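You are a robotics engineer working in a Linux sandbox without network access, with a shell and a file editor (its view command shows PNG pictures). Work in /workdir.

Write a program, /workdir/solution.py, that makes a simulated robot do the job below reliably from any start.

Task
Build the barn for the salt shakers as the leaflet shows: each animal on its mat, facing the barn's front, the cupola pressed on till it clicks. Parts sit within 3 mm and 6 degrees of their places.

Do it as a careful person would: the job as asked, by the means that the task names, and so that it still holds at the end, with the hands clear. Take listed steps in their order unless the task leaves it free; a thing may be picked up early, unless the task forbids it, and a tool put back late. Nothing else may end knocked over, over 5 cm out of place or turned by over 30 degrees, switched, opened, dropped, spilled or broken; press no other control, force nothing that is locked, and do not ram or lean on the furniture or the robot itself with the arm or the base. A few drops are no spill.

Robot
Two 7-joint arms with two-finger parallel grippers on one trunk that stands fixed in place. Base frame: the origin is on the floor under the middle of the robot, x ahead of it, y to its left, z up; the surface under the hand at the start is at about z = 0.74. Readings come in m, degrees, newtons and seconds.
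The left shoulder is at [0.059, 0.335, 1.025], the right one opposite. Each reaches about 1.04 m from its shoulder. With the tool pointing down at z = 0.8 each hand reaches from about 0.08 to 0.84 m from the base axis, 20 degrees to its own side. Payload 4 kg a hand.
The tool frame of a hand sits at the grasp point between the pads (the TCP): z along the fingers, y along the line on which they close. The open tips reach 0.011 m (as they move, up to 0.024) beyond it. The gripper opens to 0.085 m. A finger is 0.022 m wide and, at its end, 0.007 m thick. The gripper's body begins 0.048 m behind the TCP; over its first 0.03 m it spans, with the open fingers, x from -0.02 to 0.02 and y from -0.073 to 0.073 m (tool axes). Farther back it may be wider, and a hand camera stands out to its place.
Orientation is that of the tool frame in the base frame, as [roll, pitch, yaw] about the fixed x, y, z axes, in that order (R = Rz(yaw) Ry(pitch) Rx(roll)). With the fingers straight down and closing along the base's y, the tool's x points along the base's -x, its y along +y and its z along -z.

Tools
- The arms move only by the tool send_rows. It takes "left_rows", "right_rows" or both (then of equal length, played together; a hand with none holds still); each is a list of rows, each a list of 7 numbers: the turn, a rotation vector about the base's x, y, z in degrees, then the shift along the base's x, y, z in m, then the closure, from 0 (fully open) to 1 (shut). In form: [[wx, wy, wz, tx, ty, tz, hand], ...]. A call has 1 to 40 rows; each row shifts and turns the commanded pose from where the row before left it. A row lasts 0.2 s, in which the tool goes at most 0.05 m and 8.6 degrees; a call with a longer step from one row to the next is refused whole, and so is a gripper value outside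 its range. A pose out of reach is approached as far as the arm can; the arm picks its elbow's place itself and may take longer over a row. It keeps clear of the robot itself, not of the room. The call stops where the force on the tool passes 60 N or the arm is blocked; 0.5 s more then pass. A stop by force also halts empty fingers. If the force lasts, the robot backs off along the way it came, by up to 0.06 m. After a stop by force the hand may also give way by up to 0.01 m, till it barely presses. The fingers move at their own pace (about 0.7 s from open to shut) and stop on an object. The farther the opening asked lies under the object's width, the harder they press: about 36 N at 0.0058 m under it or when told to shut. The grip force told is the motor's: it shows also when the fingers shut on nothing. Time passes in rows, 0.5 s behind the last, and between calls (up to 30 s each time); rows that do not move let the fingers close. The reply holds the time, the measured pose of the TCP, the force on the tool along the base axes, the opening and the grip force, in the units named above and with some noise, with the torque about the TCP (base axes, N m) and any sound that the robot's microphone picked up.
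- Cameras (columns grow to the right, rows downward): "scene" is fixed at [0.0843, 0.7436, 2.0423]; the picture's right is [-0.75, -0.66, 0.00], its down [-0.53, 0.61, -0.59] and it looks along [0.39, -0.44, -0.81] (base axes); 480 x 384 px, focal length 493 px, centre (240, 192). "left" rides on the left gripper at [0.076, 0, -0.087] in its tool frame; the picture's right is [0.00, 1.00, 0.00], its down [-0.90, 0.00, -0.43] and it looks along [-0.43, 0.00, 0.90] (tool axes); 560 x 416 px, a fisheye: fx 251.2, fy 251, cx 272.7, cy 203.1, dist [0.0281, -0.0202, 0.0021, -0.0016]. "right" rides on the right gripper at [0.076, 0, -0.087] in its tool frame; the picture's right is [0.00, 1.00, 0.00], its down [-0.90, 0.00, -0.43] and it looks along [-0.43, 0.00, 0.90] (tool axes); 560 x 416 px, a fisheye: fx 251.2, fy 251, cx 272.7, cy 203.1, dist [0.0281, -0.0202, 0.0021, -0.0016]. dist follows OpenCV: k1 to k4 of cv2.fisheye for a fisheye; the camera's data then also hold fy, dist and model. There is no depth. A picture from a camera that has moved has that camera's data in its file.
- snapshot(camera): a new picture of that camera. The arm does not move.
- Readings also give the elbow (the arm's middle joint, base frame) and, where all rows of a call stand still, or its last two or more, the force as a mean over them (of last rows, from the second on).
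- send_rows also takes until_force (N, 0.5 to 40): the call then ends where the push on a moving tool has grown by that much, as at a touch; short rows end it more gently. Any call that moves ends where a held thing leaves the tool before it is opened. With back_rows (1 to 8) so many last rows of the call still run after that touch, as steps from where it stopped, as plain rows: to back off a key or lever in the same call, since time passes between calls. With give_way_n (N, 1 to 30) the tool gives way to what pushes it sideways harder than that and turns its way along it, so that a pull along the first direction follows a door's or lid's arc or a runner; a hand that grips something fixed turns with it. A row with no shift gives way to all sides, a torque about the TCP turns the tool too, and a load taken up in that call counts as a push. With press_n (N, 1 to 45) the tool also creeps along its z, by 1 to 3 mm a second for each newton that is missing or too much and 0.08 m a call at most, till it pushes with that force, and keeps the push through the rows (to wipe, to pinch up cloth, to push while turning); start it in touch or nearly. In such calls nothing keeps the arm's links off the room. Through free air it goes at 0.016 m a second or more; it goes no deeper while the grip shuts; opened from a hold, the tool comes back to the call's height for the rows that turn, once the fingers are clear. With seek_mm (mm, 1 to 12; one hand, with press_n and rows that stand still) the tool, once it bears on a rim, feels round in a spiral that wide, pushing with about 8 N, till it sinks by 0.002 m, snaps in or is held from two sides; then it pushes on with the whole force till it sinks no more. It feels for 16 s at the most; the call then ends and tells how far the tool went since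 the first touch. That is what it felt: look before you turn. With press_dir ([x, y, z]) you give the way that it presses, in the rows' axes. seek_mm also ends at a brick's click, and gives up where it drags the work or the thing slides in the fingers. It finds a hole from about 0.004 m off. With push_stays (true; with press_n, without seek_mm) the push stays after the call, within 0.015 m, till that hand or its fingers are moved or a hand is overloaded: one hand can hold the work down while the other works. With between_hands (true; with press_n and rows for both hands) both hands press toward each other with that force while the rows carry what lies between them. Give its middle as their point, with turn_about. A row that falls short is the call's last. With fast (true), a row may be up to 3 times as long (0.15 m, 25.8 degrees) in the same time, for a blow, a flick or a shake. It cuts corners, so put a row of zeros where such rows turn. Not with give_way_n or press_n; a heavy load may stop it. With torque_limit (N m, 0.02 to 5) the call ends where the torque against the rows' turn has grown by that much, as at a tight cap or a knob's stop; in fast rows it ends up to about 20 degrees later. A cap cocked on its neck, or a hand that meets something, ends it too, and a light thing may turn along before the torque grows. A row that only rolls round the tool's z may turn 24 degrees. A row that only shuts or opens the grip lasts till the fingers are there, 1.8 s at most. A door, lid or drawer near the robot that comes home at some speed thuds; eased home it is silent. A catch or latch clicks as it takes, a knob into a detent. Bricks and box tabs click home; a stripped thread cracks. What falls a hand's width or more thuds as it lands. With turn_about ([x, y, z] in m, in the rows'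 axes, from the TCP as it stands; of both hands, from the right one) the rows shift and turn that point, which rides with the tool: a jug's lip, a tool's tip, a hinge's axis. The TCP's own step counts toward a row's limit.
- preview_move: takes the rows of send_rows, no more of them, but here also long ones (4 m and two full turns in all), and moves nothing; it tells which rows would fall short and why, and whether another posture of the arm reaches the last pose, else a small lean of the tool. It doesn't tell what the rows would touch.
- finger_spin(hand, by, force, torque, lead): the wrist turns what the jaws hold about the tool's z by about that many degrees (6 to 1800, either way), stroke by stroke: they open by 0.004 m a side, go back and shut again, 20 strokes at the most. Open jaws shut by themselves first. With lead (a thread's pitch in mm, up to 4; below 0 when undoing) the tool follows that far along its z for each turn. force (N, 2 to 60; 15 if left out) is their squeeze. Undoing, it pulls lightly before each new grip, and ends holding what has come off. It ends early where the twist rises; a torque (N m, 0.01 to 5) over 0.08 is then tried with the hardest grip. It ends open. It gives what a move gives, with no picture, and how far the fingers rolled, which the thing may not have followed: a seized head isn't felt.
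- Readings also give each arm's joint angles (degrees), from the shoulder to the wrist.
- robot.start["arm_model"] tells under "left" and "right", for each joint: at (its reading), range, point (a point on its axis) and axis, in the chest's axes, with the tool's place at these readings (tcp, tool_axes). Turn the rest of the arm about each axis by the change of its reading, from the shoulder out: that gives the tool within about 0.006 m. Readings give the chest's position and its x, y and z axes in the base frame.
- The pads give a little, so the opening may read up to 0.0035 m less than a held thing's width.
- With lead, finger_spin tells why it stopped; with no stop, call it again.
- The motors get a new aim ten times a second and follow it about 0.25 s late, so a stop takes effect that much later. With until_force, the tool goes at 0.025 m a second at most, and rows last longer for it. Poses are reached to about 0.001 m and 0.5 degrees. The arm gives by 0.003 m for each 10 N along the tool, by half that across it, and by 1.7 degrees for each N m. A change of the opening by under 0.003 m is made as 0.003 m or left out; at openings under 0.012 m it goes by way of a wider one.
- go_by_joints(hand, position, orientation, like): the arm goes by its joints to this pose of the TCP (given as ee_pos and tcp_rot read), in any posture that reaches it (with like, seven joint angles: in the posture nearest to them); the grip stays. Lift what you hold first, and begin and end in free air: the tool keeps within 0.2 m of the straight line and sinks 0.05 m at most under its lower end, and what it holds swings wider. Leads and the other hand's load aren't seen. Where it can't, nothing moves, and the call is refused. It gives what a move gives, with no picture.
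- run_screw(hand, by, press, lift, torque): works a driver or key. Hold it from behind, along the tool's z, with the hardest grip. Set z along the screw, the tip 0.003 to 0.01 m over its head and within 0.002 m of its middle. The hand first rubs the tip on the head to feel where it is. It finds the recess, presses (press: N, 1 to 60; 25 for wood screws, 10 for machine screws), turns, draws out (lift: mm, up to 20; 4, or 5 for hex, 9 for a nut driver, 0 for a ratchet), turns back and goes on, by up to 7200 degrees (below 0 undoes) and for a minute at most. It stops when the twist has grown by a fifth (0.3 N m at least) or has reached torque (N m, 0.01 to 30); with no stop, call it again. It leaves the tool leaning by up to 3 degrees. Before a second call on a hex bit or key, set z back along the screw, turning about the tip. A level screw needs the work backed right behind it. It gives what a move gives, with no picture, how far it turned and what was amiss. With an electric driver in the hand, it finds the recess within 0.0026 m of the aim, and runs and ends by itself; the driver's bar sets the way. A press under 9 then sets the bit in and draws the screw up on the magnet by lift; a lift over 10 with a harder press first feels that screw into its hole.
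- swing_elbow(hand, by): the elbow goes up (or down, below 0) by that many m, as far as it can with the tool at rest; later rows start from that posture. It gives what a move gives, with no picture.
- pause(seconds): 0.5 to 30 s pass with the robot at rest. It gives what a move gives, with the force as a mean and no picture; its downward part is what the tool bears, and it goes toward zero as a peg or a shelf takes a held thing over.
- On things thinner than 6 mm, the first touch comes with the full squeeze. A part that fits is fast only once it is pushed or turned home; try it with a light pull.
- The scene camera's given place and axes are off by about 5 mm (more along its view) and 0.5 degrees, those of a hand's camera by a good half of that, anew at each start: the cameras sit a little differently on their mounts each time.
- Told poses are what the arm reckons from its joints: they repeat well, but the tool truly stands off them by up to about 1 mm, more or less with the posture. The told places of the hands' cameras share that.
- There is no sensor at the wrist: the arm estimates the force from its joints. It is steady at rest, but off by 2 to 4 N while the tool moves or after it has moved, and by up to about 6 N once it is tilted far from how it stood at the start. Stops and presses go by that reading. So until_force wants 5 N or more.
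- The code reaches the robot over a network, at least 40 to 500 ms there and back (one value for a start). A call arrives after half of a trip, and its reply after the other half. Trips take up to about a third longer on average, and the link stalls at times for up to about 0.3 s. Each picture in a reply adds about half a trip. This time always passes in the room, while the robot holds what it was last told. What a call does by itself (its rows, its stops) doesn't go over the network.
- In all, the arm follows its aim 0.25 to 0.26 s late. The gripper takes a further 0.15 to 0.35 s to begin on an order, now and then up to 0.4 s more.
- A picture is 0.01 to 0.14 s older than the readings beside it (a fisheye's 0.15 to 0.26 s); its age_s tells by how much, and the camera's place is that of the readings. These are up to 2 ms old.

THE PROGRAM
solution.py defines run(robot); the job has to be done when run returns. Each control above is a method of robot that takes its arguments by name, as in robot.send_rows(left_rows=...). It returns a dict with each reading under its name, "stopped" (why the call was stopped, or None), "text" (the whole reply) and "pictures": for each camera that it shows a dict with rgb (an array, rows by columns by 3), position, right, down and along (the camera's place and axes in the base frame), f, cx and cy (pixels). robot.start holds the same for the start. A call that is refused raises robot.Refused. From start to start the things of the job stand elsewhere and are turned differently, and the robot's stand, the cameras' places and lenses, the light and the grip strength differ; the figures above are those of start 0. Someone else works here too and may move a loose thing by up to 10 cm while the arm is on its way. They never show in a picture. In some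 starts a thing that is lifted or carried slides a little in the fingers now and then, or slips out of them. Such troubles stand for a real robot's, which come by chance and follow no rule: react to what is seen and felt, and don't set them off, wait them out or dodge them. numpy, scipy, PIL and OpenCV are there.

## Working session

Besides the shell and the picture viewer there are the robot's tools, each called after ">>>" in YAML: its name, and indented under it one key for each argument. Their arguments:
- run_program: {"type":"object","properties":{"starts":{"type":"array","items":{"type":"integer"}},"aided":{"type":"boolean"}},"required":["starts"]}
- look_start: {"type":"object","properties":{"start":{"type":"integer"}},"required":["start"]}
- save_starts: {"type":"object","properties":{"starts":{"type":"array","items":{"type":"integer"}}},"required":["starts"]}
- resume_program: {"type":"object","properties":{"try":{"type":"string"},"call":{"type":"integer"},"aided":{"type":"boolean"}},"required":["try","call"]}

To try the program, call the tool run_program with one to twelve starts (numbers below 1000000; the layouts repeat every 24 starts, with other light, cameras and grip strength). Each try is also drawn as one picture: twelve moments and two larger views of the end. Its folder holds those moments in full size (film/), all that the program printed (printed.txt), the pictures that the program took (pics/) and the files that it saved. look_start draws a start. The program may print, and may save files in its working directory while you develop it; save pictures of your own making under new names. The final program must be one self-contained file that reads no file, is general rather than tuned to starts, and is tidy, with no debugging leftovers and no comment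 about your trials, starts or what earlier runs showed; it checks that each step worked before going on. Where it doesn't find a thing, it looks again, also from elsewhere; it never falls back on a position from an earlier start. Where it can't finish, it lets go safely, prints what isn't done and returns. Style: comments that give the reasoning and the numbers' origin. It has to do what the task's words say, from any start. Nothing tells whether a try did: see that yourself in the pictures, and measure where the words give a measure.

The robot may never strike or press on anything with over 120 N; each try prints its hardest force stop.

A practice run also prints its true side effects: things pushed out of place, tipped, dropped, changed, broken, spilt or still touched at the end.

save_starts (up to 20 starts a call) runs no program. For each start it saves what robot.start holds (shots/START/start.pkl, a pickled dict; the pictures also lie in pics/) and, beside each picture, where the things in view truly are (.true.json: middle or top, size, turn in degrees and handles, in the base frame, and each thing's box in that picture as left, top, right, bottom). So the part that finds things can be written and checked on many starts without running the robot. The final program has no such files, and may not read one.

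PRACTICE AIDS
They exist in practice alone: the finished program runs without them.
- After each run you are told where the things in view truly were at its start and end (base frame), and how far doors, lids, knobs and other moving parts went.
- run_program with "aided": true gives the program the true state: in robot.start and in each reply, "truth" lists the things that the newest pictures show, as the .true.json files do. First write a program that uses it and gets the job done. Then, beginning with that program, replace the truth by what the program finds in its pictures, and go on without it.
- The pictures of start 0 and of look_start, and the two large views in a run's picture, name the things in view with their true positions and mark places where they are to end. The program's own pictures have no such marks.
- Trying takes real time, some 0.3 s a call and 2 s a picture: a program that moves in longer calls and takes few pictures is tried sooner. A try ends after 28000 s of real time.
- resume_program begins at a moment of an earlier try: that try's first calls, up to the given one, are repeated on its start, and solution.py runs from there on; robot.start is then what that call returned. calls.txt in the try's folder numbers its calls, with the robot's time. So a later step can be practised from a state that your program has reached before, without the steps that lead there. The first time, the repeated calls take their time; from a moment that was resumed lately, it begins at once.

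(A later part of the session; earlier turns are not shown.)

```bash
cd /workdir && cat src/e_arm.py src/f_grasps.py src/g_scene.py
```

```text
# ----------------------------------------------------------------------------
# The arms: what they reach, how they get round things, and the calls that move them.
# ----------------------------------------------------------------------------


class Setback(Exception):
    """Something went wrong that a new look and another try may put right."""


DOWN = pose(pitch=180)      # a tool that points down, with its camera on the robot's side
REACH = 731                 # shoulder to wrist; 735 would be the stretched arm
CRUISE_GAP = 20             # kept on the way: errors of a far look (3) and of a fast row (5), with room to spare
NEAR_GAP = 3                # kept in slow, straight moves among things that were seen from close by


def coordinates(T, near):
    """Position, lean (a level rotation vector) and yaw of a tool, with the yaw within half a turn of `near`."""
    axis = np.cross((0, 0, -1), T[:3, 2])
    lean = axis / (norm(axis) + 1e-12) * angle((0, 0, -1), T[:3, 2])
    yaw = heading(spin(-lean) @ T[:3, :3] @ DOWN[:3, :3])
    return np.array([*T[:3, 3], *lean[:2], near + wrap(yaw - near)])


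def tool_at(c):
    return frame(c[:3], spin((c[3], c[4], 0))) @ pose(yaw=c[5]) @ DOWN


class Arm:
    """An arm's geometry, reckoned with the elbow up. The robot swings it outward, which only gives more room."""

    def __init__(self, side):
        self.sign = 1 if side == "left" else -1
        self.shoulder = np.array([59, 335 * self.sign, 1025])
        self.home = pose(420, 430 * self.sign, 1110, 90 * self.sign) @ DOWN     # over the top of anything on the table

    def wrist(self, T):
        """The wrist's centre, from the shoulder."""
        return T[:3, 3] - WRIST_BACK * T[:3, 2] - self.shoulder

    def joints(self, T):
        x, y, z = self.wrist(T)
        span = min(max(math.hypot(x, y, z), 200), UPPER_ARM + FOREARM - 1e-6)
        bearing, rise = math.degrees(math.atan2(y, x)), math.degrees(math.atan2(z, math.hypot(x, y)))
        j2 = 90 - rise - math.degrees(math.acos((UPPER_ARM ** 2 + span ** 2 - FOREARM ** 2) / (2 * UPPER_ARM * span)))
        j4 = math.degrees(math.acos((span ** 2 - UPPER_ARM ** 2 - FOREARM ** 2) / (2 * UPPER_ARM * FOREARM)))
        R = pose(yaw=bearing, pitch=j2 + j4)[:3, :3].T @ T[:3, :3]
        j5, j6, j7 = (math.degrees(math.atan2(*p)) for p in
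                      ((R[1, 2], R[0, 2]), (math.hypot(R[0, 2], R[1, 2]), R[2, 2]), (-R[2, 1], R[2, 0])))
        return [-self.sign * bearing, j2, 0, j4, self.sign * j5, j6, self.sign * j7]

    def ease(self, T):
        """1 for a pose well within all limits, 0 at the edge of one, below 0 beyond it. The joints' ranges are
        cut by what the elbow's outward swing takes; the wrist stays off the trunk and over the table."""
        wrist = self.wrist(T)
        span, (x, y, _) = norm(wrist), wrist + self.shoulder
        if span > REACH:
            return -1
        j5, j6, j7 = self.joints(T)[4:]
        return min(1, (REACH - span) / 50, (span - 280) / 50, (x - 220) / 50, (570 - abs(y)) / 40, (y * self.sign + 260) / 80,
                   (125 - abs(j5)) / 30, (j6 - 10) / 15, (113 - j6) / 10, (j7 + 150) / 25, (172 - j7) / 25)

    def links(self, T):
        j1, j2, _, j4 = self.joints(T)[:4]
        upper = pose(*self.shoulder, -self.sign * j1, j2)
        return list(zip(LINKS, (upper, upper @ pose(z=UPPER_ARM, pitch=j4))))

    def coordinates(self, T, j7=None):
        """A tool's coordinates, with the yaw counted in whole turns as the last joint has to make them."""
        j1, *_, usual = self.joints(T)
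        return coordinates(T, self.sign * (180 - j1 - (usual if j7 is None else j7)))

    def leg(self, a, b, step):
        """Poses between two sets of coordinates, drawn in toward the shoulder where they are out of reach."""
        count = math.ceil(max(norm((b - a)[:3]) / step, (norm((b - a)[3:5]) + abs(b[5] - a[5])) / 8))
        poses = [tool_at(a + (b - a) * (i + 1) / count) for i in range(count)]
        return [shifted(T, self.wrist(T) * min(REACH / norm(self.wrist(T)) - 1, 0)) for T in poses]

    def route(self, start, goal, body, room, j7=None):
        """The lowest clear way, as three lists of poses: straight up, across, straight down. None if there is none."""
        a, b = self.coordinates(start, j7), self.coordinates(goal)
        rising, sinking = (min(NEAR_GAP, room.gap(body(T), NEAR_GAP + 1) - 1) for T in (start, goal))

        def clear(poses, gap):
            return all(room.clears(body(T), gap) and self.joints(T)[5] < 115 and norm(self.wrist(T)) > 255 for T in poses)
        for level in np.arange(min(a[2], b[2]), max(a[2], b[2]) + 250, 25):
            top, over = (np.r_[c[:2], max(c[2], level), c[3:]] for c in (a, b))
            up, across, down = self.leg(a, top, 15), self.leg(top, over, 36), self.leg(over, b, 15)
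            if clear((up[-1:] or [start]) + across[::-1], CRUISE_GAP) and clear(up, rising) and clear(down, sinking):
                return up, across, down
        return None


class Link:
    """The line to the robot, with its latest readings."""

    def __init__(self, robot):
        self.robot, self.reading = robot, robot.start

    def call(self, control, **arguments):
        try:
            self.reading = getattr(self.robot, control)(**arguments)
        except self.robot.Refused as refusal:
            raise Setback(f"the robot refused {control}: {refusal}") from None
        return self.reading


class Hand:
    """One hand: its commanded pose and opening, its camera, and the thing that it holds."""

    def __init__(self, link, side):
        self.link, self.side, self.arm = link, side, Arm(side)
        self.aim, self.opening = self.pose, OPEN
        self.mount = MOUNT
        self.load = self.held = None        # the name of what it holds, and that thing's pose in the tool frame

    def read(self, key):
        return self.link.reading[f"{self.side}_{key}"]

    @property
    def pose(self):
        return pose(*np.multiply(self.read("ee_pos"), 1000), *self.read("tcp_rot")[::-1])

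    @property
    def width(self):
        return min(1000 * self.read("width"), OPEN)

    def body(self, T, width=None, load=None):
        """All that moves with the tool, at a pose of it: as it is now, or with another opening and (shape, pose) load."""
        if width is None:
            width, load = self.width, self.load and (SHAPES[self.load], self.held)
        things = [(gripper(round(width)), T), (WRIST, T), *self.arm.links(T)]
        return [(load[0], T @ load[1]), *things] if load else things

    def send(self, path, **options):
        """Go through poses, one a row, and tell why the move was stopped, or None."""
        closure = min(max(1 - self.opening / OPEN, 0), 1)
        rows = [[*turn_between(A, B), *(B[:3, 3] - A[:3, 3]) / 1000, closure] for A, B in zip([self.aim, *path], path)]
        for first in range(0, len(rows), 40):
            reply = self.link.call("send_rows", **{f"{self.side}_rows": np.array(rows[first:first + 40]).tolist()}, **options)
            if reply["stopped"]:
                self.aim = self.pose
                return reply["stopped"]
            self.aim = path[:first + 40][-1]
        return None

    def follow(self, path):
        """Go through free air and come to rest; three still rows let the lag run out."""
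        goal = path[-1]
        for _ in range(3):
            stopped = self.send([*path, goal, goal, goal])
            if stopped:
                raise Setback(f"the {self.side} hand was stopped: {stopped}")
            off, turned = apart(self.pose, goal)
            if off < 1.6 and turned < 0.8:
                return
            self.aim = self.pose
            if off > 12 or turned > 6:
                break
            path = between(self.aim, goal, 10, 4)
        raise Setback(f"the {self.side} hand stays {off:.0f} mm and {turned:.0f} degrees off its aim")

    def move(self, goal, step=20):
        self.follow(between(self.aim, goal, step, step / 5))

    def feel(self, path, force=7):
        """Go slowly along a straight path until the tool meets something; tell whether it did.
        The force reading wanders by 2 to 4 N in a move, so less than 7 would stop it for nothing."""
        start, way = self.aim, path[-1][:3, 3] - self.aim[:3, 3]
        if not self.send([*path, path[-1]], until_force=force):
            return False
        # After a touch the commanded pose lies on the path, as far along as the tool got.
        self.aim = shifted(start, way * ((self.pose - start)[:3, 3] @ way) / (way @ way))
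        return True

    def open_to(self, opening):
        """An opening of 0 grips: the fingers stop on what is between them."""
        self.opening = opening
        self.send([self.aim])

    def snapshot(self):
        """The camera's data, and the tool's pose that goes with them."""
        data = self.link.robot.snapshot(camera=self.side)["pictures"][self.side]
        u, _, v = np.linalg.svd(np.c_[data["right"], data["down"], data["along"]])
        return data, frame(1000 * np.array(data["position"]), u @ v) @ inv(MOUNT)

    def picture(self, shot=None):
        data, tool = shot or self.snapshot()
        return Picture(data, tool @ self.mount, [(gripper(round(self.width)), tool)])

    def calibrate(self, shots):
        """Find how the camera sits from the open fingers, which stay put in pictures while all else blurs away."""
        data = {**shots[0][0], "rgb": np.mean([data["rgb"] for data, _ in shots], axis=0)}
        found = fit([(gripper(OPEN), np.eye(4))], DOWN, [Picture(data, DOWN @ MOUNT, [])],
                    freedom=(3, 3, 3, 1, 1, 1), levels=(8, 4, 2, 1))
        self.mount = inv(found.pose) @ DOWN @ MOUNT


# ----------------------------------------------------------------------------
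# Grasps, in each thing's own frame, and the choice among them.
# ----------------------------------------------------------------------------

# A felt grasp takes a thing by so little that its depth is found by touch.
Grasp = collections.namedtuple("Grasp", "tool width cost felt")
Access = collections.namedtuple("Access", "opening margin retreat")
Plan = collections.namedtuple("Plan", "hand grasp goal")

CLEAR = 16          # lifted by this, a part's tabs (10) are well out of their slots
FEEL_FROM = 8       # a felt grasp is approached to this height, and from there straight down
LEAST_GAP = 1.5     # three times what a close look errs by


def bites(centre, width, past, turns=(0,), sides=(0,), cost=0):
    """Grasps whose fingertips go `past` a centre, closing along y turned by `turns` and tipped by `sides`."""
    return [Grasp(pose(*centre, turn, roll=side) @ pose(pitch=-lean) @ pose(yaw=flip) @ DOWN @ pose(z=past - tip_reach(width)),
                  width, cost + abs(side) / 40 + abs(lean) / 300, False)
            for turn, side, lean, flip in itertools.product(turns, sides, range(-90, 91, 15), (0, 180))]


def pinches(top, width, depth, leans, cost=0, on_corner=False):
    """Felt grasps that close along x, with the pads' lowest edge at a depth under the level frame `top`.
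    The pads' ends are flat to 7.9 either side; `on_corner` puts a leaning pad's low corner under the frame."""
    grasps = []
    for lean, flip in itertools.product(leans, (90, -90)):
        corner = 7.9 * np.sign(lean)
        tips = top @ pose(z=-depth, roll=lean) @ pose(y=corner)
        if not on_corner:
            tips = shifted(tips, -top[:3, 1] * (inv(top) @ tips)[1, 3])
        grasps.append(Grasp(tips @ pose(yaw=flip) @ DOWN @ pose(z=-tip_reach(width)), width, cost + abs(lean) / 60, True))
    return grasps


def plate_bites(offsets, z, thickness, past):
    return [grasp for x in offsets for grasp in bites((x, 0, z), thickness, past, cost=abs(x) / 100)]


VANE_LYING = pose(z=TABLE_Z + 6.2, roll=100)        # on its collar and the edge of its arrow
GRASPS = {
    # The base has nothing to hold but the 74.2 between two slots; the fingers go 6.4 into them.
    BASE: [grasp for x in (0, -STALL, STALL) for grasp in
           pinches(pose(x, MAT_Y), 74.2, 6.3, range(-36, 37, 6), cost=1.5 * abs(x) / STALL)],
    BACK_WALL: plate_bites((0, -30, 30, -60, 60, -90, 90), 76, 8, 8),
    END_WALL: plate_bites((0, -18, 18), 80, 8, 8),
    DIVIDER: plate_bites((0, -14, 14), 41, 8, 6),
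    GATE: plate_bites((0, -19, 19, -23, 23), 22, 6, 5),
    GABLE: plate_bites((0,), 90, 6, 8),
    RAIL: plate_bites((0, -12, 12, -16, 16, -68, 68), 15, 6, 6),
    LOFT: bites((0, 0, 18), 10, 8, turns=(90,)) + bites((0, 0, 18), 40, 8, cost=0.7),
    ROOF: bites((0, 0, 133), 32, 7, turns=(0, 90)) + bites((0, 0, 135), 32, 5, turns=(0, 90), cost=0.3),
    # The knuckles stand 32 proud of the pads and the walls only 37 from a mat's middle: outer animals go by the head.
    COW: bites((0, 5, 30.2), 25.8, 5, turns=(90,)) + bites((0, -17.9, 46.4), 23.7, 5, sides=(18,)),
    PIG: bites((0, 2, 22.8), 30, 7, turns=(90,)),
    RABBIT: bites((0, -7, 62), 18.4, 8, turns=(90,), sides=(0, -7, 7)) + bites((0, -7.5, 59), 5.8, 8, sides=(-15,)),
    HEN: bites((0, -12.8, 54.6), 15.8, 7, turns=(90,)),
    OWL: bites((0, 0, 50), 34.4, 7, turns=(90,)),
    CUPOLA: bites((0, 0, 23), 32, 10, turns=range(0, 180, 30)),
    # Lying, the vane is taken by the two ends of its arrow, 2.6 over the table; standing, by the arrow's faces.
    VANE: pinches(pose(z=ARROW_Z, roll=-100), 52.2, 2.4, (0, 12, 24, 36), on_corner=True) + bites((0, 0, ARROW_Z), 3, 7),
}


def access(name, T, grasp, room):
    """How the fingers best get to and from a grasp on a thing at T, or None: their opening, the
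    least gap on the way, and how far back along the tool the hand is free to open fully."""
    tool, itself = T @ grasp.tool, Room([] if grasp.felt else [(SHAPES[name], T)])
    if grasp.felt:
        tool = raised(tool, FEEL_FROM)

    def hand(width, back):
        return [(shape, tool @ pose(z=-back)) for shape in (gripper(round(width)), WRIST)]
    # Shut to within 2 of the thing on either side, the fingers must not have met another part of it yet.
    if not (itself.clears(hand(grasp.width + 4, 0), 1) and room.clears(hand(grasp.width, 0), 1)):
        return None
    margin, opening = LEAST_GAP, None
    # Under 13 the gripper would open by way of a wider opening. The base's slots leave 1 of play a side.
    for width in (76.3,) if name == "base" else np.clip(grasp.width + np.array([7, 10, 14, 20]), 13, OPEN):
        way = [part for back in (0, 8, 18, 30, 45) for part in hand(width, back)]
        least = itself.gap(way, room.gap(way, 8))
        if least > margin:
            margin, opening = least, width
    retreat = next((back for back in (70, 90, 120) if opening and room.clears(hand(OPEN, back), 15)), None)
    return Access(opening, margin, retreat) if retreat else None


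def effort(arm, tool):
    """What speaks against working with the tool there: little ease, or much lean."""
    ease = min(arm.ease(tool), arm.ease(raised(tool, 30)), arm.ease(tool @ pose(z=-70)) + 0.1)
    return 1 - ease + (angle(tool[:3, 2], (0, 0, -1)) / 50) ** 2 if ease >= 0 else math.inf


def hover(name, goal, room):
    """Where a thing waits over its goal: a little to one side if it would else brush past a neighbour."""
    def clearance(T):
        return room.gap([(SHAPES[name], T)], 5.5)
    return max((raised(goal, CLEAR) @ pose(x, y) for x, y in ((0, 0), (0, -7), (7, 0), (-7, 0), (0, 7))), key=clearance)


def choose(hands, name, start, goals, room, avoid=()):
    """The best way to carry a thing from its start to one of the goals, or None."""
    options = []
    for (index, grasp), hand in itertools.product(enumerate(GRASPS[SHAPES[name]]), hands):
        taking = grasp.cost + effort(hand.arm, start @ grasp.tool) + sum(grasp is tried for tried in avoid)
        if taking < math.inf:
            options += [(taking + effort(hand.arm, goal @ grasp.tool), index, number, hand) for number, goal in enumerate(goals)]

    @functools.lru_cache(maxsize=None)
    def tightness(index, number):
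        way = access(name, start if number is None else goals[number], GRASPS[SHAPES[name]][index], room)
        return (max(7 - way.margin, 0) / 4) ** 2 if way else math.inf
    best, plan = math.inf, None
    for cost, index, number, hand in sorted(options, key=lambda option: option[0]):
        if cost >= best:
            break
        if cost + tightness(index, None) >= best or cost + tightness(index, None) + tightness(index, number) >= best:
            continue
        grasp, goal = GRASPS[SHAPES[name]][index], goals[number]
        body = functools.partial(hand.body, width=grasp.width, load=(SHAPES[name], inv(grasp.tool)))
        if hand.arm.route(raised(start, CLEAR) @ grasp.tool, hover(name, goal, room) @ grasp.tool, body, room):
            best, plan = cost + tightness(index, None) + tightness(index, number), Plan(hand, grasp, number)
    return plan


# ----------------------------------------------------------------------------
# The scene: where each thing is thought to be, and how that is kept up to date.
# ----------------------------------------------------------------------------

# How each loose thing rests on the table, in the order of the search: large and plain things first.
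RESTS = {"rack": pose(z=TABLE_Z + 16), "base": pose(z=TABLE_Z + 20), "loft": pose(z=TABLE_Z + LOFT_THICK),
         "roof": pose(z=TABLE_Z + TAB), "leaflet": pose(z=TABLE_Z + 6, roll=-30),
         **dict.fromkeys(("owl", "hen", "pig", "cupola", "rabbit", "cow"), pose(z=TABLE_Z)), "vane": VANE_LYING}
THERE = 0.5         # the presence from which a thing counts as seen where it is expected


def placed(parts, T):
    return [(shape, T @ place) for shape, place in parts]


class Scene:
    def __init__(self):
        self.poses, self.supports = {}, {}      # a thing without a support rests on the table

    def add(self, name, T, support=None):
        self.poses[name], self.supports[name] = T, support

    def remove(self, name):
        del self.poses[name], self.supports[name]

    def stack(self, name):
        """A thing and all that stands on it."""
        return [name] + [top for other, support in self.supports.items() if support == name for top in self.stack(other)]

    def foot(self, name):
        return self.foot(self.supports[name]) if self.supports[name] else name

    def things(self, but=()):
        return [(SHAPES[name], T) for name, T in self.poses.items() if name not in but]

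    def parts(self, name):
        return [(SHAPES[top], inv(self.poses[name]) @ self.poses[top]) for top in self.stack(name)]

    def move(self, name, T):
        by = T @ inv(self.poses[name])
        for top in self.stack(name):
            self.poses[top] = by @ self.poses[top]

    def room(self, but=()):
        return Room([TABLE, *self.things(but)])

    def refit(self, name, pictures, loads=(), levels=(5, 3, 1.7, 1)):
        """Correct where a thing stands on the table; tell whether the pictures show it there."""
        parts, others = self.parts(name), [*self.things(self.stack(name)), *loads]
        found = fit(parts, self.poses[name], pictures, others, levels=levels)
        if presence(placed(parts, found.pose), pictures, others) < THERE:
            return False
        self.move(name, found.pose)
        return True

    def align(self, support, pictures, loads=()):
        """Take out what each camera's told pose is off by (1 mm, 0.3 degrees), so that
        whatever is then measured in the pictures is measured from this support."""
        T, others = self.poses[support], [*self.things(self.stack(support)), *loads]
        for picture in pictures:
            found = fit(self.parts(support), T, [picture], others, (1.2, 1.2, 1.2, 0.3, 0.3, 0.3), levels=(1.7, 1))
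            picture.move(T @ inv(found.pose))

    def search(self, name, parts, pictures, centre, reach):
        """(presence, pose) of the likeliest place on the table for some parts, within reach of a centre."""
        known = self.things(self.stack(name) if name in self.poses else ())
        room, large = Room(known), SHAPES[name].radius > 180
        guesses = candidates(parts, [RESTS[name]], pictures, known, centre, reach)
        best = 0, None
        for guess in itertools.islice((T for T in guesses if room.clears(placed(parts, T), -8)), 4):
            T = fit(parts, guess, pictures, known, levels=(6, 3, 1.7) if large else (3, 1.7)).pose
            if room.clears(placed(parts, T), -3):
                best = max(best, (presence(placed(parts, T), pictures, known), T), key=lambda found: found[0])
        return best


def viewpoints(hand, targets, others, room, unlike):
    """Up to three tool poses, best first, from which a hand's camera sees much of some things,
    and from another side than the cameras at the places `unlike`."""
    corners = np.concatenate([apply(T, shape.corners) for shape, T in targets])
    centre, size = (corners.min(0) + corners.max(0)) / 2, norm(np.ptp(corners, axis=0)) / 2
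    now = hand.aim @ hand.mount

    def worth(eye, hiders):
        pitch = size / norm(centre - eye) / 14
        owner = draw(View(aimed(eye, centre), pitch, -16 * pitch, -16 * pitch, 33, 33), targets + hiders)[2]
        baseline = min((min(angle(eye - centre, side * (old - centre)) for side in (1, -1)) for old in unlike), default=90)
        return math.sqrt(np.sum((owner >= 0) & (owner < len(targets)))) * pitch * min(baseline / 50, 1)

    def tool_for(eye):
        # The things are to appear over the fingers: in the picture's middle, or to one side of it.
        tools = [aimed(eye, centre) @ pose(yaw=roll) @ pose(roll=-8) @ pose(pitch=aside) @ inv(hand.mount)
                 for roll in range(0, 360, 30) for aside in (0, -28, 28)]
        eased = [(hand.arm.ease(T), T) for T in tools]
        usable = sorted(((apart(hand.aim, T)[1] / 120 - ease, index) for index, (ease, T) in enumerate(eased) if ease > 0.2))
        return next((tools[index] for _, index in usable[:6] if room.clears(hand.body(tools[index]), 30)), None)

    found = []
    ahead = apply(inv(now), centre)
    if ahead[2] > 0 and abs(ahead[0]) < 0.7 * ahead[2] and -0.5 < ahead[1] / ahead[2] < 0.1 and room.clears(hand.body(hand.aim), 25):
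        found.append((1.5 * worth(now[:3, 3], others + hand.body(hand.aim)[:1]), hand.aim))       # staying saves a move
    eyes = [centre + pose(yaw=bearing, pitch=-rise)[:3, 0] * (size + distance)
            for bearing in range(0, 360, 24) for rise in (20, 40, 60, 85) for distance in (140, 210, 290)]
    tools = ((worth(eye, []), eye) for eye in eyes if norm(eye - hand.arm.shoulder) < REACH + 230)
    for bound, eye in sorted(tools, key=lambda option: -option[0]):
        if len(found) >= 3 and bound <= found[0][0]:
            break
        tool = tool_for(eye)
        if tool is not None:
            found = sorted([*found, (worth(eye, others), tool)], key=lambda option: -option[0])
    return [tool for value, tool in found[:3] if value > 0]
```

```bash
cd /workdir && cat src/h_handling.py src/i_task.py dev/mock.py
```

```text
# ----------------------------------------------------------------------------
# Handling: look, pick and place, with the other hand's camera as a second eye.
# ----------------------------------------------------------------------------

ARM_GAP = 30                    # between the two arms
IN_HAND = (4, 2, 4, 4, 7, 4)    # how far a thing may sit from where it was aimed at, in the tool's axes
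AT_REST = (3, 3, 2, 3, 3, 6)    # and from where it was let go


class Handler:
    def __init__(self, robot):
        self.link = Link(robot)
        self.hands = [Hand(self.link, side) for side in ("left", "right")]
        self.scene = Scene()

    def other(self, hand):
        return self.hands[hand is self.hands[0]]

    def loads(self):
        return [(SHAPES[hand.load], hand.pose @ hand.held) for hand in self.hands if hand.load]

    def make_way(self, hand, bodies):
        """Send the other hand home if it is where this one is going to be."""
        other = self.other(hand)
        if not Room(other.body(other.aim)).clears(bodies, ARM_GAP):
            if other.load or other.aim is other.arm.home:
                raise Setback("the arms are in each other's way")
            self.travel(other, other.arm.home, yielding=True)

    def travel(self, hand, goal, opening=None, yielding=False):
        """Take a hand to a pose by the lowest clear way. A yielding hand goes round the other one."""
        other = self.other(hand)
        body = hand.body if opening is None else functools.partial(hand.body, width=opening)
        room = Room([TABLE, *self.scene.things(), *(other.body(other.aim) if yielding else [])])
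        legs = hand.arm.route(hand.aim, goal, body, room, hand.read("joint angles")[6])
        if legs is None:
            raise Setback(f"there is no clear way for the {hand.side} hand")
        up, across, down = legs
        if not yielding:
            self.make_way(hand, [part for T in up + across + down for part in body(T)])
        if opening is not None:
            hand.opening = opening
        # Two still rows at each corner, which the arm would otherwise cut.
        path = up + up[-1:] * 2 + across
        if hand.load and down:
            hand.follow(path or [hand.aim])
            if hand.feel(between(hand.aim, goal, 5, 2)):
                raise Setback(f"the {hand.load} met something on its way down")
        else:
            hand.follow([*path, *path[-1:] * 2 * bool(down), *down[:-1], goal])

    def picture(self, hand, shot=None):
        picture, other = hand.picture(shot), self.other(hand)
        picture.riders += [(gripper(round(other.width)), other.pose), (WRIST, other.pose)]
        return picture

    def look(self, hand, targets, unlike=(), keep_off=()):
        """A picture of some things from a good place, or None where the hand has none."""
        other = self.other(hand)
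        others = [thing for thing in self.scene.things() + other.body(other.aim, other.width)[:2]
                  if not any(thing[1] is T for _, T in targets)]
        room = Room([TABLE, *self.scene.things(), *targets, *other.body(other.aim), *keep_off])
        for tool in viewpoints(hand, targets, others, room, unlike):
            try:
                if tool is not hand.aim or hand.opening != OPEN:
                    self.travel(hand, tool, OPEN, yielding=True)
                return self.picture(hand)
            except Setback:
                continue
        return None

    def both_views(self, hand, targets, keep_off=()):
        """Pictures of some things from this hand where it is, and from the other one."""
        second = self.look(self.other(hand), targets, [(hand.pose @ hand.mount)[:3, 3]], keep_off)
        return [self.picture(hand)] + ([second] if second else [])

    def plan(self, name, goals, avoid=()):
        plan = choose(self.hands, name, self.scene.poses[name], goals, self.scene.room([name]), avoid)
        if plan is None:
            raise Setback(f"no grasp takes the {name} to its place")
        return plan

    def confirm(self, name, pictures):
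        """Correct where a thing is from close pictures, and look for it if it is not there."""
        foot = self.scene.foot(name)
        if not self.scene.refit(foot, pictures, self.loads()):
            raise Setback(f"the {foot} is not where it was")

    def approach(self, name, plan):
        """Bring the open hand before a thing and look at it; tell how to go in, or None if it has moved."""
        hand, grasp, expected = plan.hand, plan.grasp, self.scene.poses[name]
        way = access(name, expected, grasp, self.scene.room([name]))
        ready = raised(expected @ grasp.tool, FEEL_FROM * grasp.felt)
        self.travel(hand, ready @ pose(z=-way.retreat), way.opening)
        self.make_way(hand, hand.body(ready))
        pictures = [self.picture(hand)]
        self.confirm(name, pictures)
        for near in self.neighbours(name):
            self.scene.refit(near, pictures, levels=(3, 1.7))
        moved = np.greater(apart(expected, self.scene.poses[name]), 8).any()
        return None if moved else access(name, self.scene.poses[name], grasp, self.scene.room([name]))

    def neighbours(self, name):
        """The small things on the table that the open hand (73 to either side) may touch when it takes this one."""
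        here = self.scene.poses[name][:3, 3]
        return [other for other, T in self.scene.poses.items() if other != name and not self.scene.supports[other]
                and SHAPES[other].radius < 60 and norm(T[:3, 3] - here) < 100]

    def grip(self, name, hand, grasp, way):
        """Go in and close on a thing; back out again if that does not feel as it should."""
        thing, outside = self.scene.poses[name], hand.aim
        tool = thing @ grasp.tool
        ready = raised(tool, FEEL_FROM * grasp.felt)
        hand.opening = way.opening
        hand.move(ready @ pose(z=-way.retreat), 8)
        try:
            if hand.feel(between(hand.aim, ready, 5, 2)):
                raise Setback(f"the fingers met something on their way to the {name}")
            if grasp.felt:
                hand.feel(between(ready, raised(tool, -5), 2, 2))
                if hand.pose[2, 3] > tool[2, 3] + 3.5:
                    raise Setback(f"the fingers did not get down beside the {name}")
                # The fingers grow longer as they close.
                hand.send([raised(hand.aim, 0.4 + tip_rise(grasp.width) - tip_rise(way.opening))])
            hand.open_to(0)
            # The pads give, so that a held thing reads up to 3.5 too narrow.
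            if not -5 < hand.width - grasp.width < 2.5:
                raise Setback(f"the fingers closed to {hand.width:.0f} mm on the {name}, not to {grasp.width:.0f}")
        except Setback:
            hand.open_to(way.opening)
            hand.send([*between(hand.aim, ready, 5, 2), *between(ready, outside, 12, 4)])
            raise
        hand.load, hand.held = name, inv(hand.pose) @ thing
        self.scene.remove(name)
        if hand.send(between(hand.aim, raised(hand.aim, CLEAR), 4, 2)):
            raise Setback(f"the {name} did not come up")

    def pick(self, name, goals, avoid):
        """Take a thing up so that it can be put at one of the goals, which may move with what is seen."""
        for _ in range(3):
            plan = self.plan(name, goals(), avoid)
            way = self.approach(name, plan)
            if way:
                avoid.append(plan.grasp)
                self.grip(name, plan.hand, plan.grasp, way)
                return plan
        raise Setback(f"the {name} is never where it was last seen")

    def measure(self, name, guess, pictures, support, freedom, axes):
        """The pose of a thing that is not in the scene, as measured from a support."""
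        thing, others = [(SHAPES[name], np.eye(4))], self.scene.things()
        if support:
            if not self.scene.refit(self.scene.foot(support), pictures, placed(thing, guess), levels=(3, 1.7)):
                raise Setback(f"the {self.scene.foot(support)} is not where it was")
            self.scene.align(support, pictures, placed(thing, guess))
        found = fit(thing, guess, pictures, self.scene.things(), freedom, axes, levels=(5, 3, 1.7, 1))
        if presence(placed(thing, found.pose), pictures, others) < THERE:
            raise Setback(f"the {name} is not to be seen where it should be")
        return found.pose

    def line_up(self, hand, grasp, goal, support):
        """Hold the load over its goal, as both cameras see it. Returns the tool's pose for the goal."""
        name = hand.load
        self.travel(hand, hover(name, goal(), self.scene.room()) @ inv(hand.held))
        for _ in range(3):
            before = goal() @ inv(hand.held)
            later = hand.body(before) + hand.body(before @ pose(z=-70), OPEN)
            pictures = self.both_views(hand, self.loads(), later)
            tool = hand.pose
            hand.held = inv(tool) @ self.measure(name, tool @ hand.held, pictures, support, IN_HAND, tool[:3, :3])
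            tool = goal() @ inv(hand.held)
            hand.move(raised(tool, CLEAR - 2), 3)
            # A small correction is made to within the arm's 0.5 mm; a larger one is looked at again.
            if np.less(apart(before, tool), 4).all():
                return tool
        raise Setback(f"the {name} does not stay put in the fingers")

    def lower(self, hand, tool):
        """Let the load down until it bears; tell how far above its place that is."""
        hand.feel(between(hand.aim, raised(tool, -5), 2, 2), force=8)
        return hand.pose[2, 3] - tool[2, 3]

    def release(self, hand, grasp, support):
        """Open the fingers no more than needed, and draw them back."""
        name, thing = hand.load, hand.pose @ hand.held
        grasp = grasp._replace(tool=inv(hand.held))
        way = access(name, thing, grasp, self.scene.room()) or Access(max(grasp.width + 7, 13), 0, 70)
        hand.open_to(way.opening)
        hand.load = None
        self.scene.add(name, thing, support)
        free = raised(hand.aim, FEEL_FROM * grasp.felt)
        hand.follow([*between(hand.aim, free, 4, 2), *between(free, free @ pose(z=-way.retreat), 10, 2)])

    def place(self, hand, grasp, goal, support):
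        name = hand.load
        for _ in range(3):
            tool = self.line_up(hand, grasp, goal, support)
            above = self.lower(hand, tool)
            if above < 2.5:
                self.release(hand, grasp, support)
                return
            hand.move(raised(tool, CLEAR), 4)
        raise Setback(f"the {name} does not go down into its place")

    def inspect(self, hand, name):
        """Measure where a thing has come to rest."""
        guess, support = self.scene.poses[name], self.scene.supports[name]
        pictures = self.both_views(hand, [(SHAPES[name], guess)])
        self.scene.remove(name)
        try:
            guess = self.measure(name, guess, pictures, support, AT_REST, np.eye(3))
        finally:
            self.scene.add(name, guess, support)


# ----------------------------------------------------------------------------
# The job.
# ----------------------------------------------------------------------------

LOFT_Z = WALL_HIGH + LOFT_THICK
EITHER_WAY, CROSSWISE, ANY_WAY = (0, 180), (90, -90), range(0, 360, 20)
# The leaflet's steps in their order: the part, what it stands on, its place in the
# base's frame (x to the right seen from the front, y to the back) and the yaws that fit.
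STEPS = [("back wall", "base", (0, BACK_Y, 0), (0,)),
         ("right end wall", "base", (SIDE, MAT_Y, 0), CROSSWISE), ("left end wall", "base", (-SIDE, MAT_Y, 0), CROSSWISE),
         ("cow", "base", (-STALL, MAT_Y, 0), (0,)), ("pig", "base", (0, MAT_Y, 0), (0,)), ("rabbit", "base", (STALL, MAT_Y, 0), (0,)),
         ("right divider", "base", (STALL / 2, MAT_Y, 0), CROSSWISE), ("left divider", "base", (-STALL / 2, MAT_Y, 0), CROSSWISE),
         ("right gate", "base", (STALL, GATE_Y, 0), (0,)), ("middle gate", "base", (0, GATE_Y, 0), (0,)),
         ("left gate", "base", (-STALL, GATE_Y, 0), (0,)),
         ("loft", "base", (0, MAT_Y, LOFT_Z), EITHER_WAY),
         ("gable", "loft", (0, MAT_Y + LOFT_SLOT_Y, LOFT_Z), (0,)),
         ("hen", "loft", (-LOFT_MAT, MAT_Y, LOFT_Z), (0,)), ("owl", "loft", (LOFT_MAT, MAT_Y, LOFT_Z), (0,)),
         ("rail", "loft", (0, MAT_Y - LOFT_SLOT_Y, LOFT_Z), (0,)),
         ("roof", "loft", (0, MAT_Y, LOFT_Z), EITHER_WAY),
         ("cupola", "roof", (0, MAT_Y, LOFT_Z + PLINTH), ANY_WAY),
         ("vane", "cupola", (0, MAT_Y, LOFT_Z + PLINTH + CUPOLA_HIGH), ANY_WAY)]

# Where the hands look from at first, as (x, y to the hand's own side, z, yaw, lean): they cover the table twice.
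SURVEY = {"left": [(500, 360, 1040, 15, 0), (660, 330, 1120, 90, 0), (520, 120, 1040, 0, 0)],
          "right": [(500, 360, 1040, -15, 0), (680, 330, 1050, -15, 15), (660, 30, 1050, 0, 20), (500, 30, 1040, 0, 0)]}

BARN = Shape(box(296, 132, (-20, 130), RED))        # the room that the barn will take near the table
SMALL = ("cow", "pig", "rabbit", "hen", "owl", "cupola", "vane")


class Builder(Handler):
    def unfold(self):
        """Raise both hands and take them home, elbows up."""
        for hand in self.hands:
            hand.move(raised(hand.aim, max(hand.arm.home[2, 3] - hand.aim[2, 3], 1)), 40)
        for hand in self.hands:
            home = hand.arm.home
            self.link.call("go_by_joints", hand=hand.side, position=(home[:3, 3] / 1000).tolist(), like=hand.arm.joints(home),
                           orientation=Rotation.from_matrix(home[:3, :3]).as_euler("xyz", degrees=True).tolist())
            hand.aim = hand.pose

    def overview(self):
        pictures = []
        for hand in self.hands:
            shots = []
            for x, y, z, yaw, lean in SURVEY[hand.side]:
                self.travel(hand, pose(x, y * hand.arm.sign, z, pitch=-lean) @ pose(yaw=yaw) @ DOWN, OPEN)
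                shots.append(hand.snapshot())
            self.travel(hand, hand.arm.home)
            hand.calibrate(shots)
            pictures += [hand.picture(shot) for shot in shots]
        return pictures

    def survey(self):
        pictures = self.overview()
        for name in RESTS:
            inmates = RACK_PLACES if name == "rack" else {}
            parts = [(SHAPES[name], np.eye(4)), *((SHAPES[part], pose(*at)) for part, at in inmates.items())]
            seen, T = self.scene.search(name, parts, pictures, np.array([600, 0]), 800)
            if seen > 0.45:
                self.scene.add(name, T)
                for part, at in inmates.items():
                    self.scene.add(part, T @ pose(*at), name)

    def crowding(self, site):
        """The loose things that would be in the barn's way at a site, or out of the hands' reach beside or behind it."""
        keep_clear = Room([(BARN, site), (BARN, site @ pose(y=130))])
        return [name for name in SMALL if name in self.scene.poses and not self.scene.supports[name]
                and not keep_clear.clears([(SHAPES[name], self.scene.poses[name])], 55)]

    def choose_site(self):
        """Where to build: facing the robot, where both hands reach all of the barn, with little to clear away."""
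        here, fixed = self.scene.poses["base"], Room(self.scene.things(("base", *SMALL)))

        def drawback(site):
            x, y, turn = site[0, 3], site[1, 3], wrap(heading(site) + 90)
            return ((x - 550) / 50) ** 2 + (y / 70) ** 2 + (turn / 25) ** 2 + (site is not here)
        sites = [here, *(pose(x, y, here[2, 3], yaw) for x in range(470, 631, 20) for y in range(-100, 101, 15) for yaw in range(-130, -49, 10))]
        best, choice = math.inf, None
        for site in sorted(sites, key=drawback):
            if drawback(site) >= best:
                break
            gap = fixed.gap([(BARN, site)], 40)
            cost = drawback(site) + ((40 - gap) / 15) ** 2 + 0.5 * len(self.crowding(site)) if gap > 12 else math.inf
            if cost < best:
                best, choice = cost, site
        if choice is None:
            raise Setback("there is no room to build the barn within reach")
        return choice

    def parking(self, name, site):
        """Free spots for a small thing, best first. They lie between other things, and so on the table."""
        here = self.scene.poses[name]
        feet = np.concatenate([apply(T, SHAPES[other].corners)[::2, :2] for other, T in self.scene.poses.items() if other != "leaflet"])
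        walls = ConvexHull(feet).equations
        room = Room([*self.scene.things([name]), *((BARN, site @ pose(y=y)) for y in (-20, 130, 260))])
        probe = Shape(lathe([(25, 0), (25, 200)], RED, sides=8))
        spots = []
        for x, y in itertools.product(range(340, 701, 20), range(-540, 541, 20)):
            if (walls @ (x, y, 1)).max() < -15:
                gap = room.gap([(probe, pose(x, y, TABLE_Z))], 60)
                if gap > 25:
                    spots.append((((60 - gap) / 20) ** 2 + math.hypot(x - here[0, 3], y - here[1, 3]) / 300, x, y))
        return [pose(x, y, yaw=heading(site) + turn) @ RESTS[name] for _, x, y in sorted(spots)[:6] for turn in (0, 90, 180, 270)]

    def carry(self, name, places, support=None):
        """Bring a thing to one of some places: poses in the base's frame if it gets a support, else on the table."""
        def goals():
            return [self.scene.poses["base"] @ place for place in places] if support else places
        plan = self.pick(name, goals, [])
        self.place(plan.hand, plan.grasp, lambda: goals()[plan.goal], support)
        self.inspect(plan.hand, name)
        self.scene.poses[name] = goals()[plan.goal]

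    def lay_base(self):
        site = self.choose_site()
        for name in self.crowding(site):
            self.carry(name, self.parking(name, site))
        if site is self.scene.poses["base"]:
            return
        if choose(self.hands, "base", self.scene.poses["base"], [site], self.scene.room(["base"])) is None:
            room = self.scene.room(["base"])
            halts = [pose(x, y, site[2, 3], yaw) for x in (560, 600, 640) for y in (-40, 0, 40) for yaw in range(0, 360, 20)]
            self.carry("base", [T for T in halts if room.clears([(BASE, raised(T, 20))], 15)])
        self.carry("base", [site])

    def build(self):
        self.unfold()
        self.survey()
        self.lay_base()
        for name, support, at, yaws in STEPS:
            self.carry(name, [pose(*at, yaw) for yaw in yaws], support)


def run(robot):
    Builder(robot).build()
"kinematic mock with perfect vision: tests the planning alone. usage: python dev/mock.py layouts..."
exec(open('/workdir/dev/lab.py').read())
import traceback
class Fake:
    class Refused(Exception): pass
    def __init__(s,n):
        st=pickle.load(open(f'/workdir/shots/{n}/start.pkl','rb')); s.start={k:v for k,v in st.items() if k!='pictures'}; s.r=dict(s.start); s.T={}; s.t=0; s.calls=0
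        for h in('left','right'): s.T[h]=pose(*np.array(st[h+'_ee_pos'])*1000,*st[h+'_tcp_rot'][::-1])
    def upd(s,h):
        T=s.T[h]; s.r=dict(s.r); s.r[h+'_ee_pos']=T[:3,3]/1000; s.r[h+'_tcp_rot']=Rotation.from_matrix(T[:3,:3]).as_euler('xyz',degrees=True)
        q=Arm(h).joints(T); old=s.r[h+'_joint angles'][6]; s.r[h+'_joint angles']=q
    def go_by_joints(s,hand,position,orientation,like):
        s.T[hand]=pose(*np.array(position)*1000,*orientation[::-1]); s.upd(hand); s.r['stopped']=None; return s.r
    def send_rows(s,left_rows=None,right_rows=None,until_force=None,**kw):
        h='left' if left_rows else 'right'; s.calls+=1; s.t+=0.7
        for r in left_rows or right_rows:
            assert norm(r[3:6])<=0.05 and norm(r[:3])<=8.6,r
            s.T[h]=frame(s.T[h][:3,3]+np.array(r[3:6])*1000,spin(r[:3])@s.T[h][:3,:3]); s.t+=max(.2,norm(r[3:6])/.025 if until_force else 0)
        s.upd(h); s.r[h+'_width']=max(OPEN*(1-r[6]),s.w)/1000 if r[6]==1 else OPEN*(1-r[6])/1000; s.r['stopped']=None; s.r['text']='click'; return s.r
    w=0
class Pic:
    def __init__(s,cam): s.camera=cam; s.riders=[]
class M(Builder):
    def survey(s):
        o=layout(s.n)
        if s.n in LEAF: o['leaflet']=pose(*LEAF[s.n][:2],746,LEAF[s.n][2],roll=-30)
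        for k in RESTS:
            if k in o: s.scene.add(k,o[k])
        for k in RACK_PLACES: s.scene.add(k,o[k],'rack')
        s.scene.refit=lambda *a,**k:True
    def picture(s,hand,shot=None): s.pics+=1; return Pic(hand.pose@hand.mount)
    def measure(s,name,guess,pictures,*a):
        if len(pictures)<2: s.log.append('ONEVIEW')
        return guess
    def lower(s,hand,tool): hand.feel(between(hand.aim,tool,2,2)); return 0
    def grip(s,name,hand,grasp,way):
        s.link.robot.w=grasp.width; old=hand.feel
        if grasp.felt:
            z=(s.scene.poses[name]@grasp.tool)[2,3]; hand.feel=lambda path,force=7:old([T for T in path if T[2,3]>=z-.5],force)
        super().grip(name,hand,grasp,way); hand.__dict__.pop('feel',None); s.way=way
    def pick(s,name,goals,avoid):
        s.cur=name; start=s.scene.poses[name]; t=time.time(); p=super().pick(name,goals,avoid); g=goals()[p.goal]; a=p.hand.arm
        w2=access(name,g,p.grasp,s.scene.room()); c=apply(p.grasp.tool,(0,0,tip_reach(p.grasp.width)))
        s.log.append('%-14s %s tip%s lean %2.0f/%2.0f side %2.0f ease %.1f/%.1f margin %.1f/%.1f to %s %.1fs'%(name,p.hand.side[0],c.round(),angle((start@p.grasp.tool)[:3,2],(0,0,-1)),angle((g@p.grasp.tool)[:3,2],(0,0,-1)),90-angle(p.grasp.tool[:3,1],(0,0,1)),a.ease(start@p.grasp.tool),a.ease(g@p.grasp.tool),s.way.margin,w2.margin,xyy(g).round(),time.time()-t))
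        return p
LEAF={0:(790,440,-80),12:(795,437,-93),1:(900,360,-90),3:(790,400,-90),4:(850,400,-85),8:(760,500,-90),16:(748,400,-87)}
if __name__=='__main__':
  V='-v' in sys.argv
  for n in [int(a) for a in sys.argv[1:] if a[0]!='-']:
    f=Fake(n); b=M(f); b.n=n; b.log=[]; b.pics=0; t=time.time(); res='OK'
    try: b.build()
    except Setback as e: res='FAIL %s: %s'%(b.cur,e)
    except Exception: res=traceback.format_exc()
    if V: print('\n'.join(b.log))
    print(n,res,'base',xyy(b.scene.poses.get('base',I4)).round(),'moves',sum(l!='ONEVIEW' for l in b.log),'oneview',b.log.count('ONEVIEW'),'sim %.0fs calls %d pics %d cpu %.0fs'%(f.t,f.calls,b.pics,time.time()-t),flush=True)
    pickle.dump(b.scene.poses,open(f'/workdir/v/end{n}.pkl','wb'))
```

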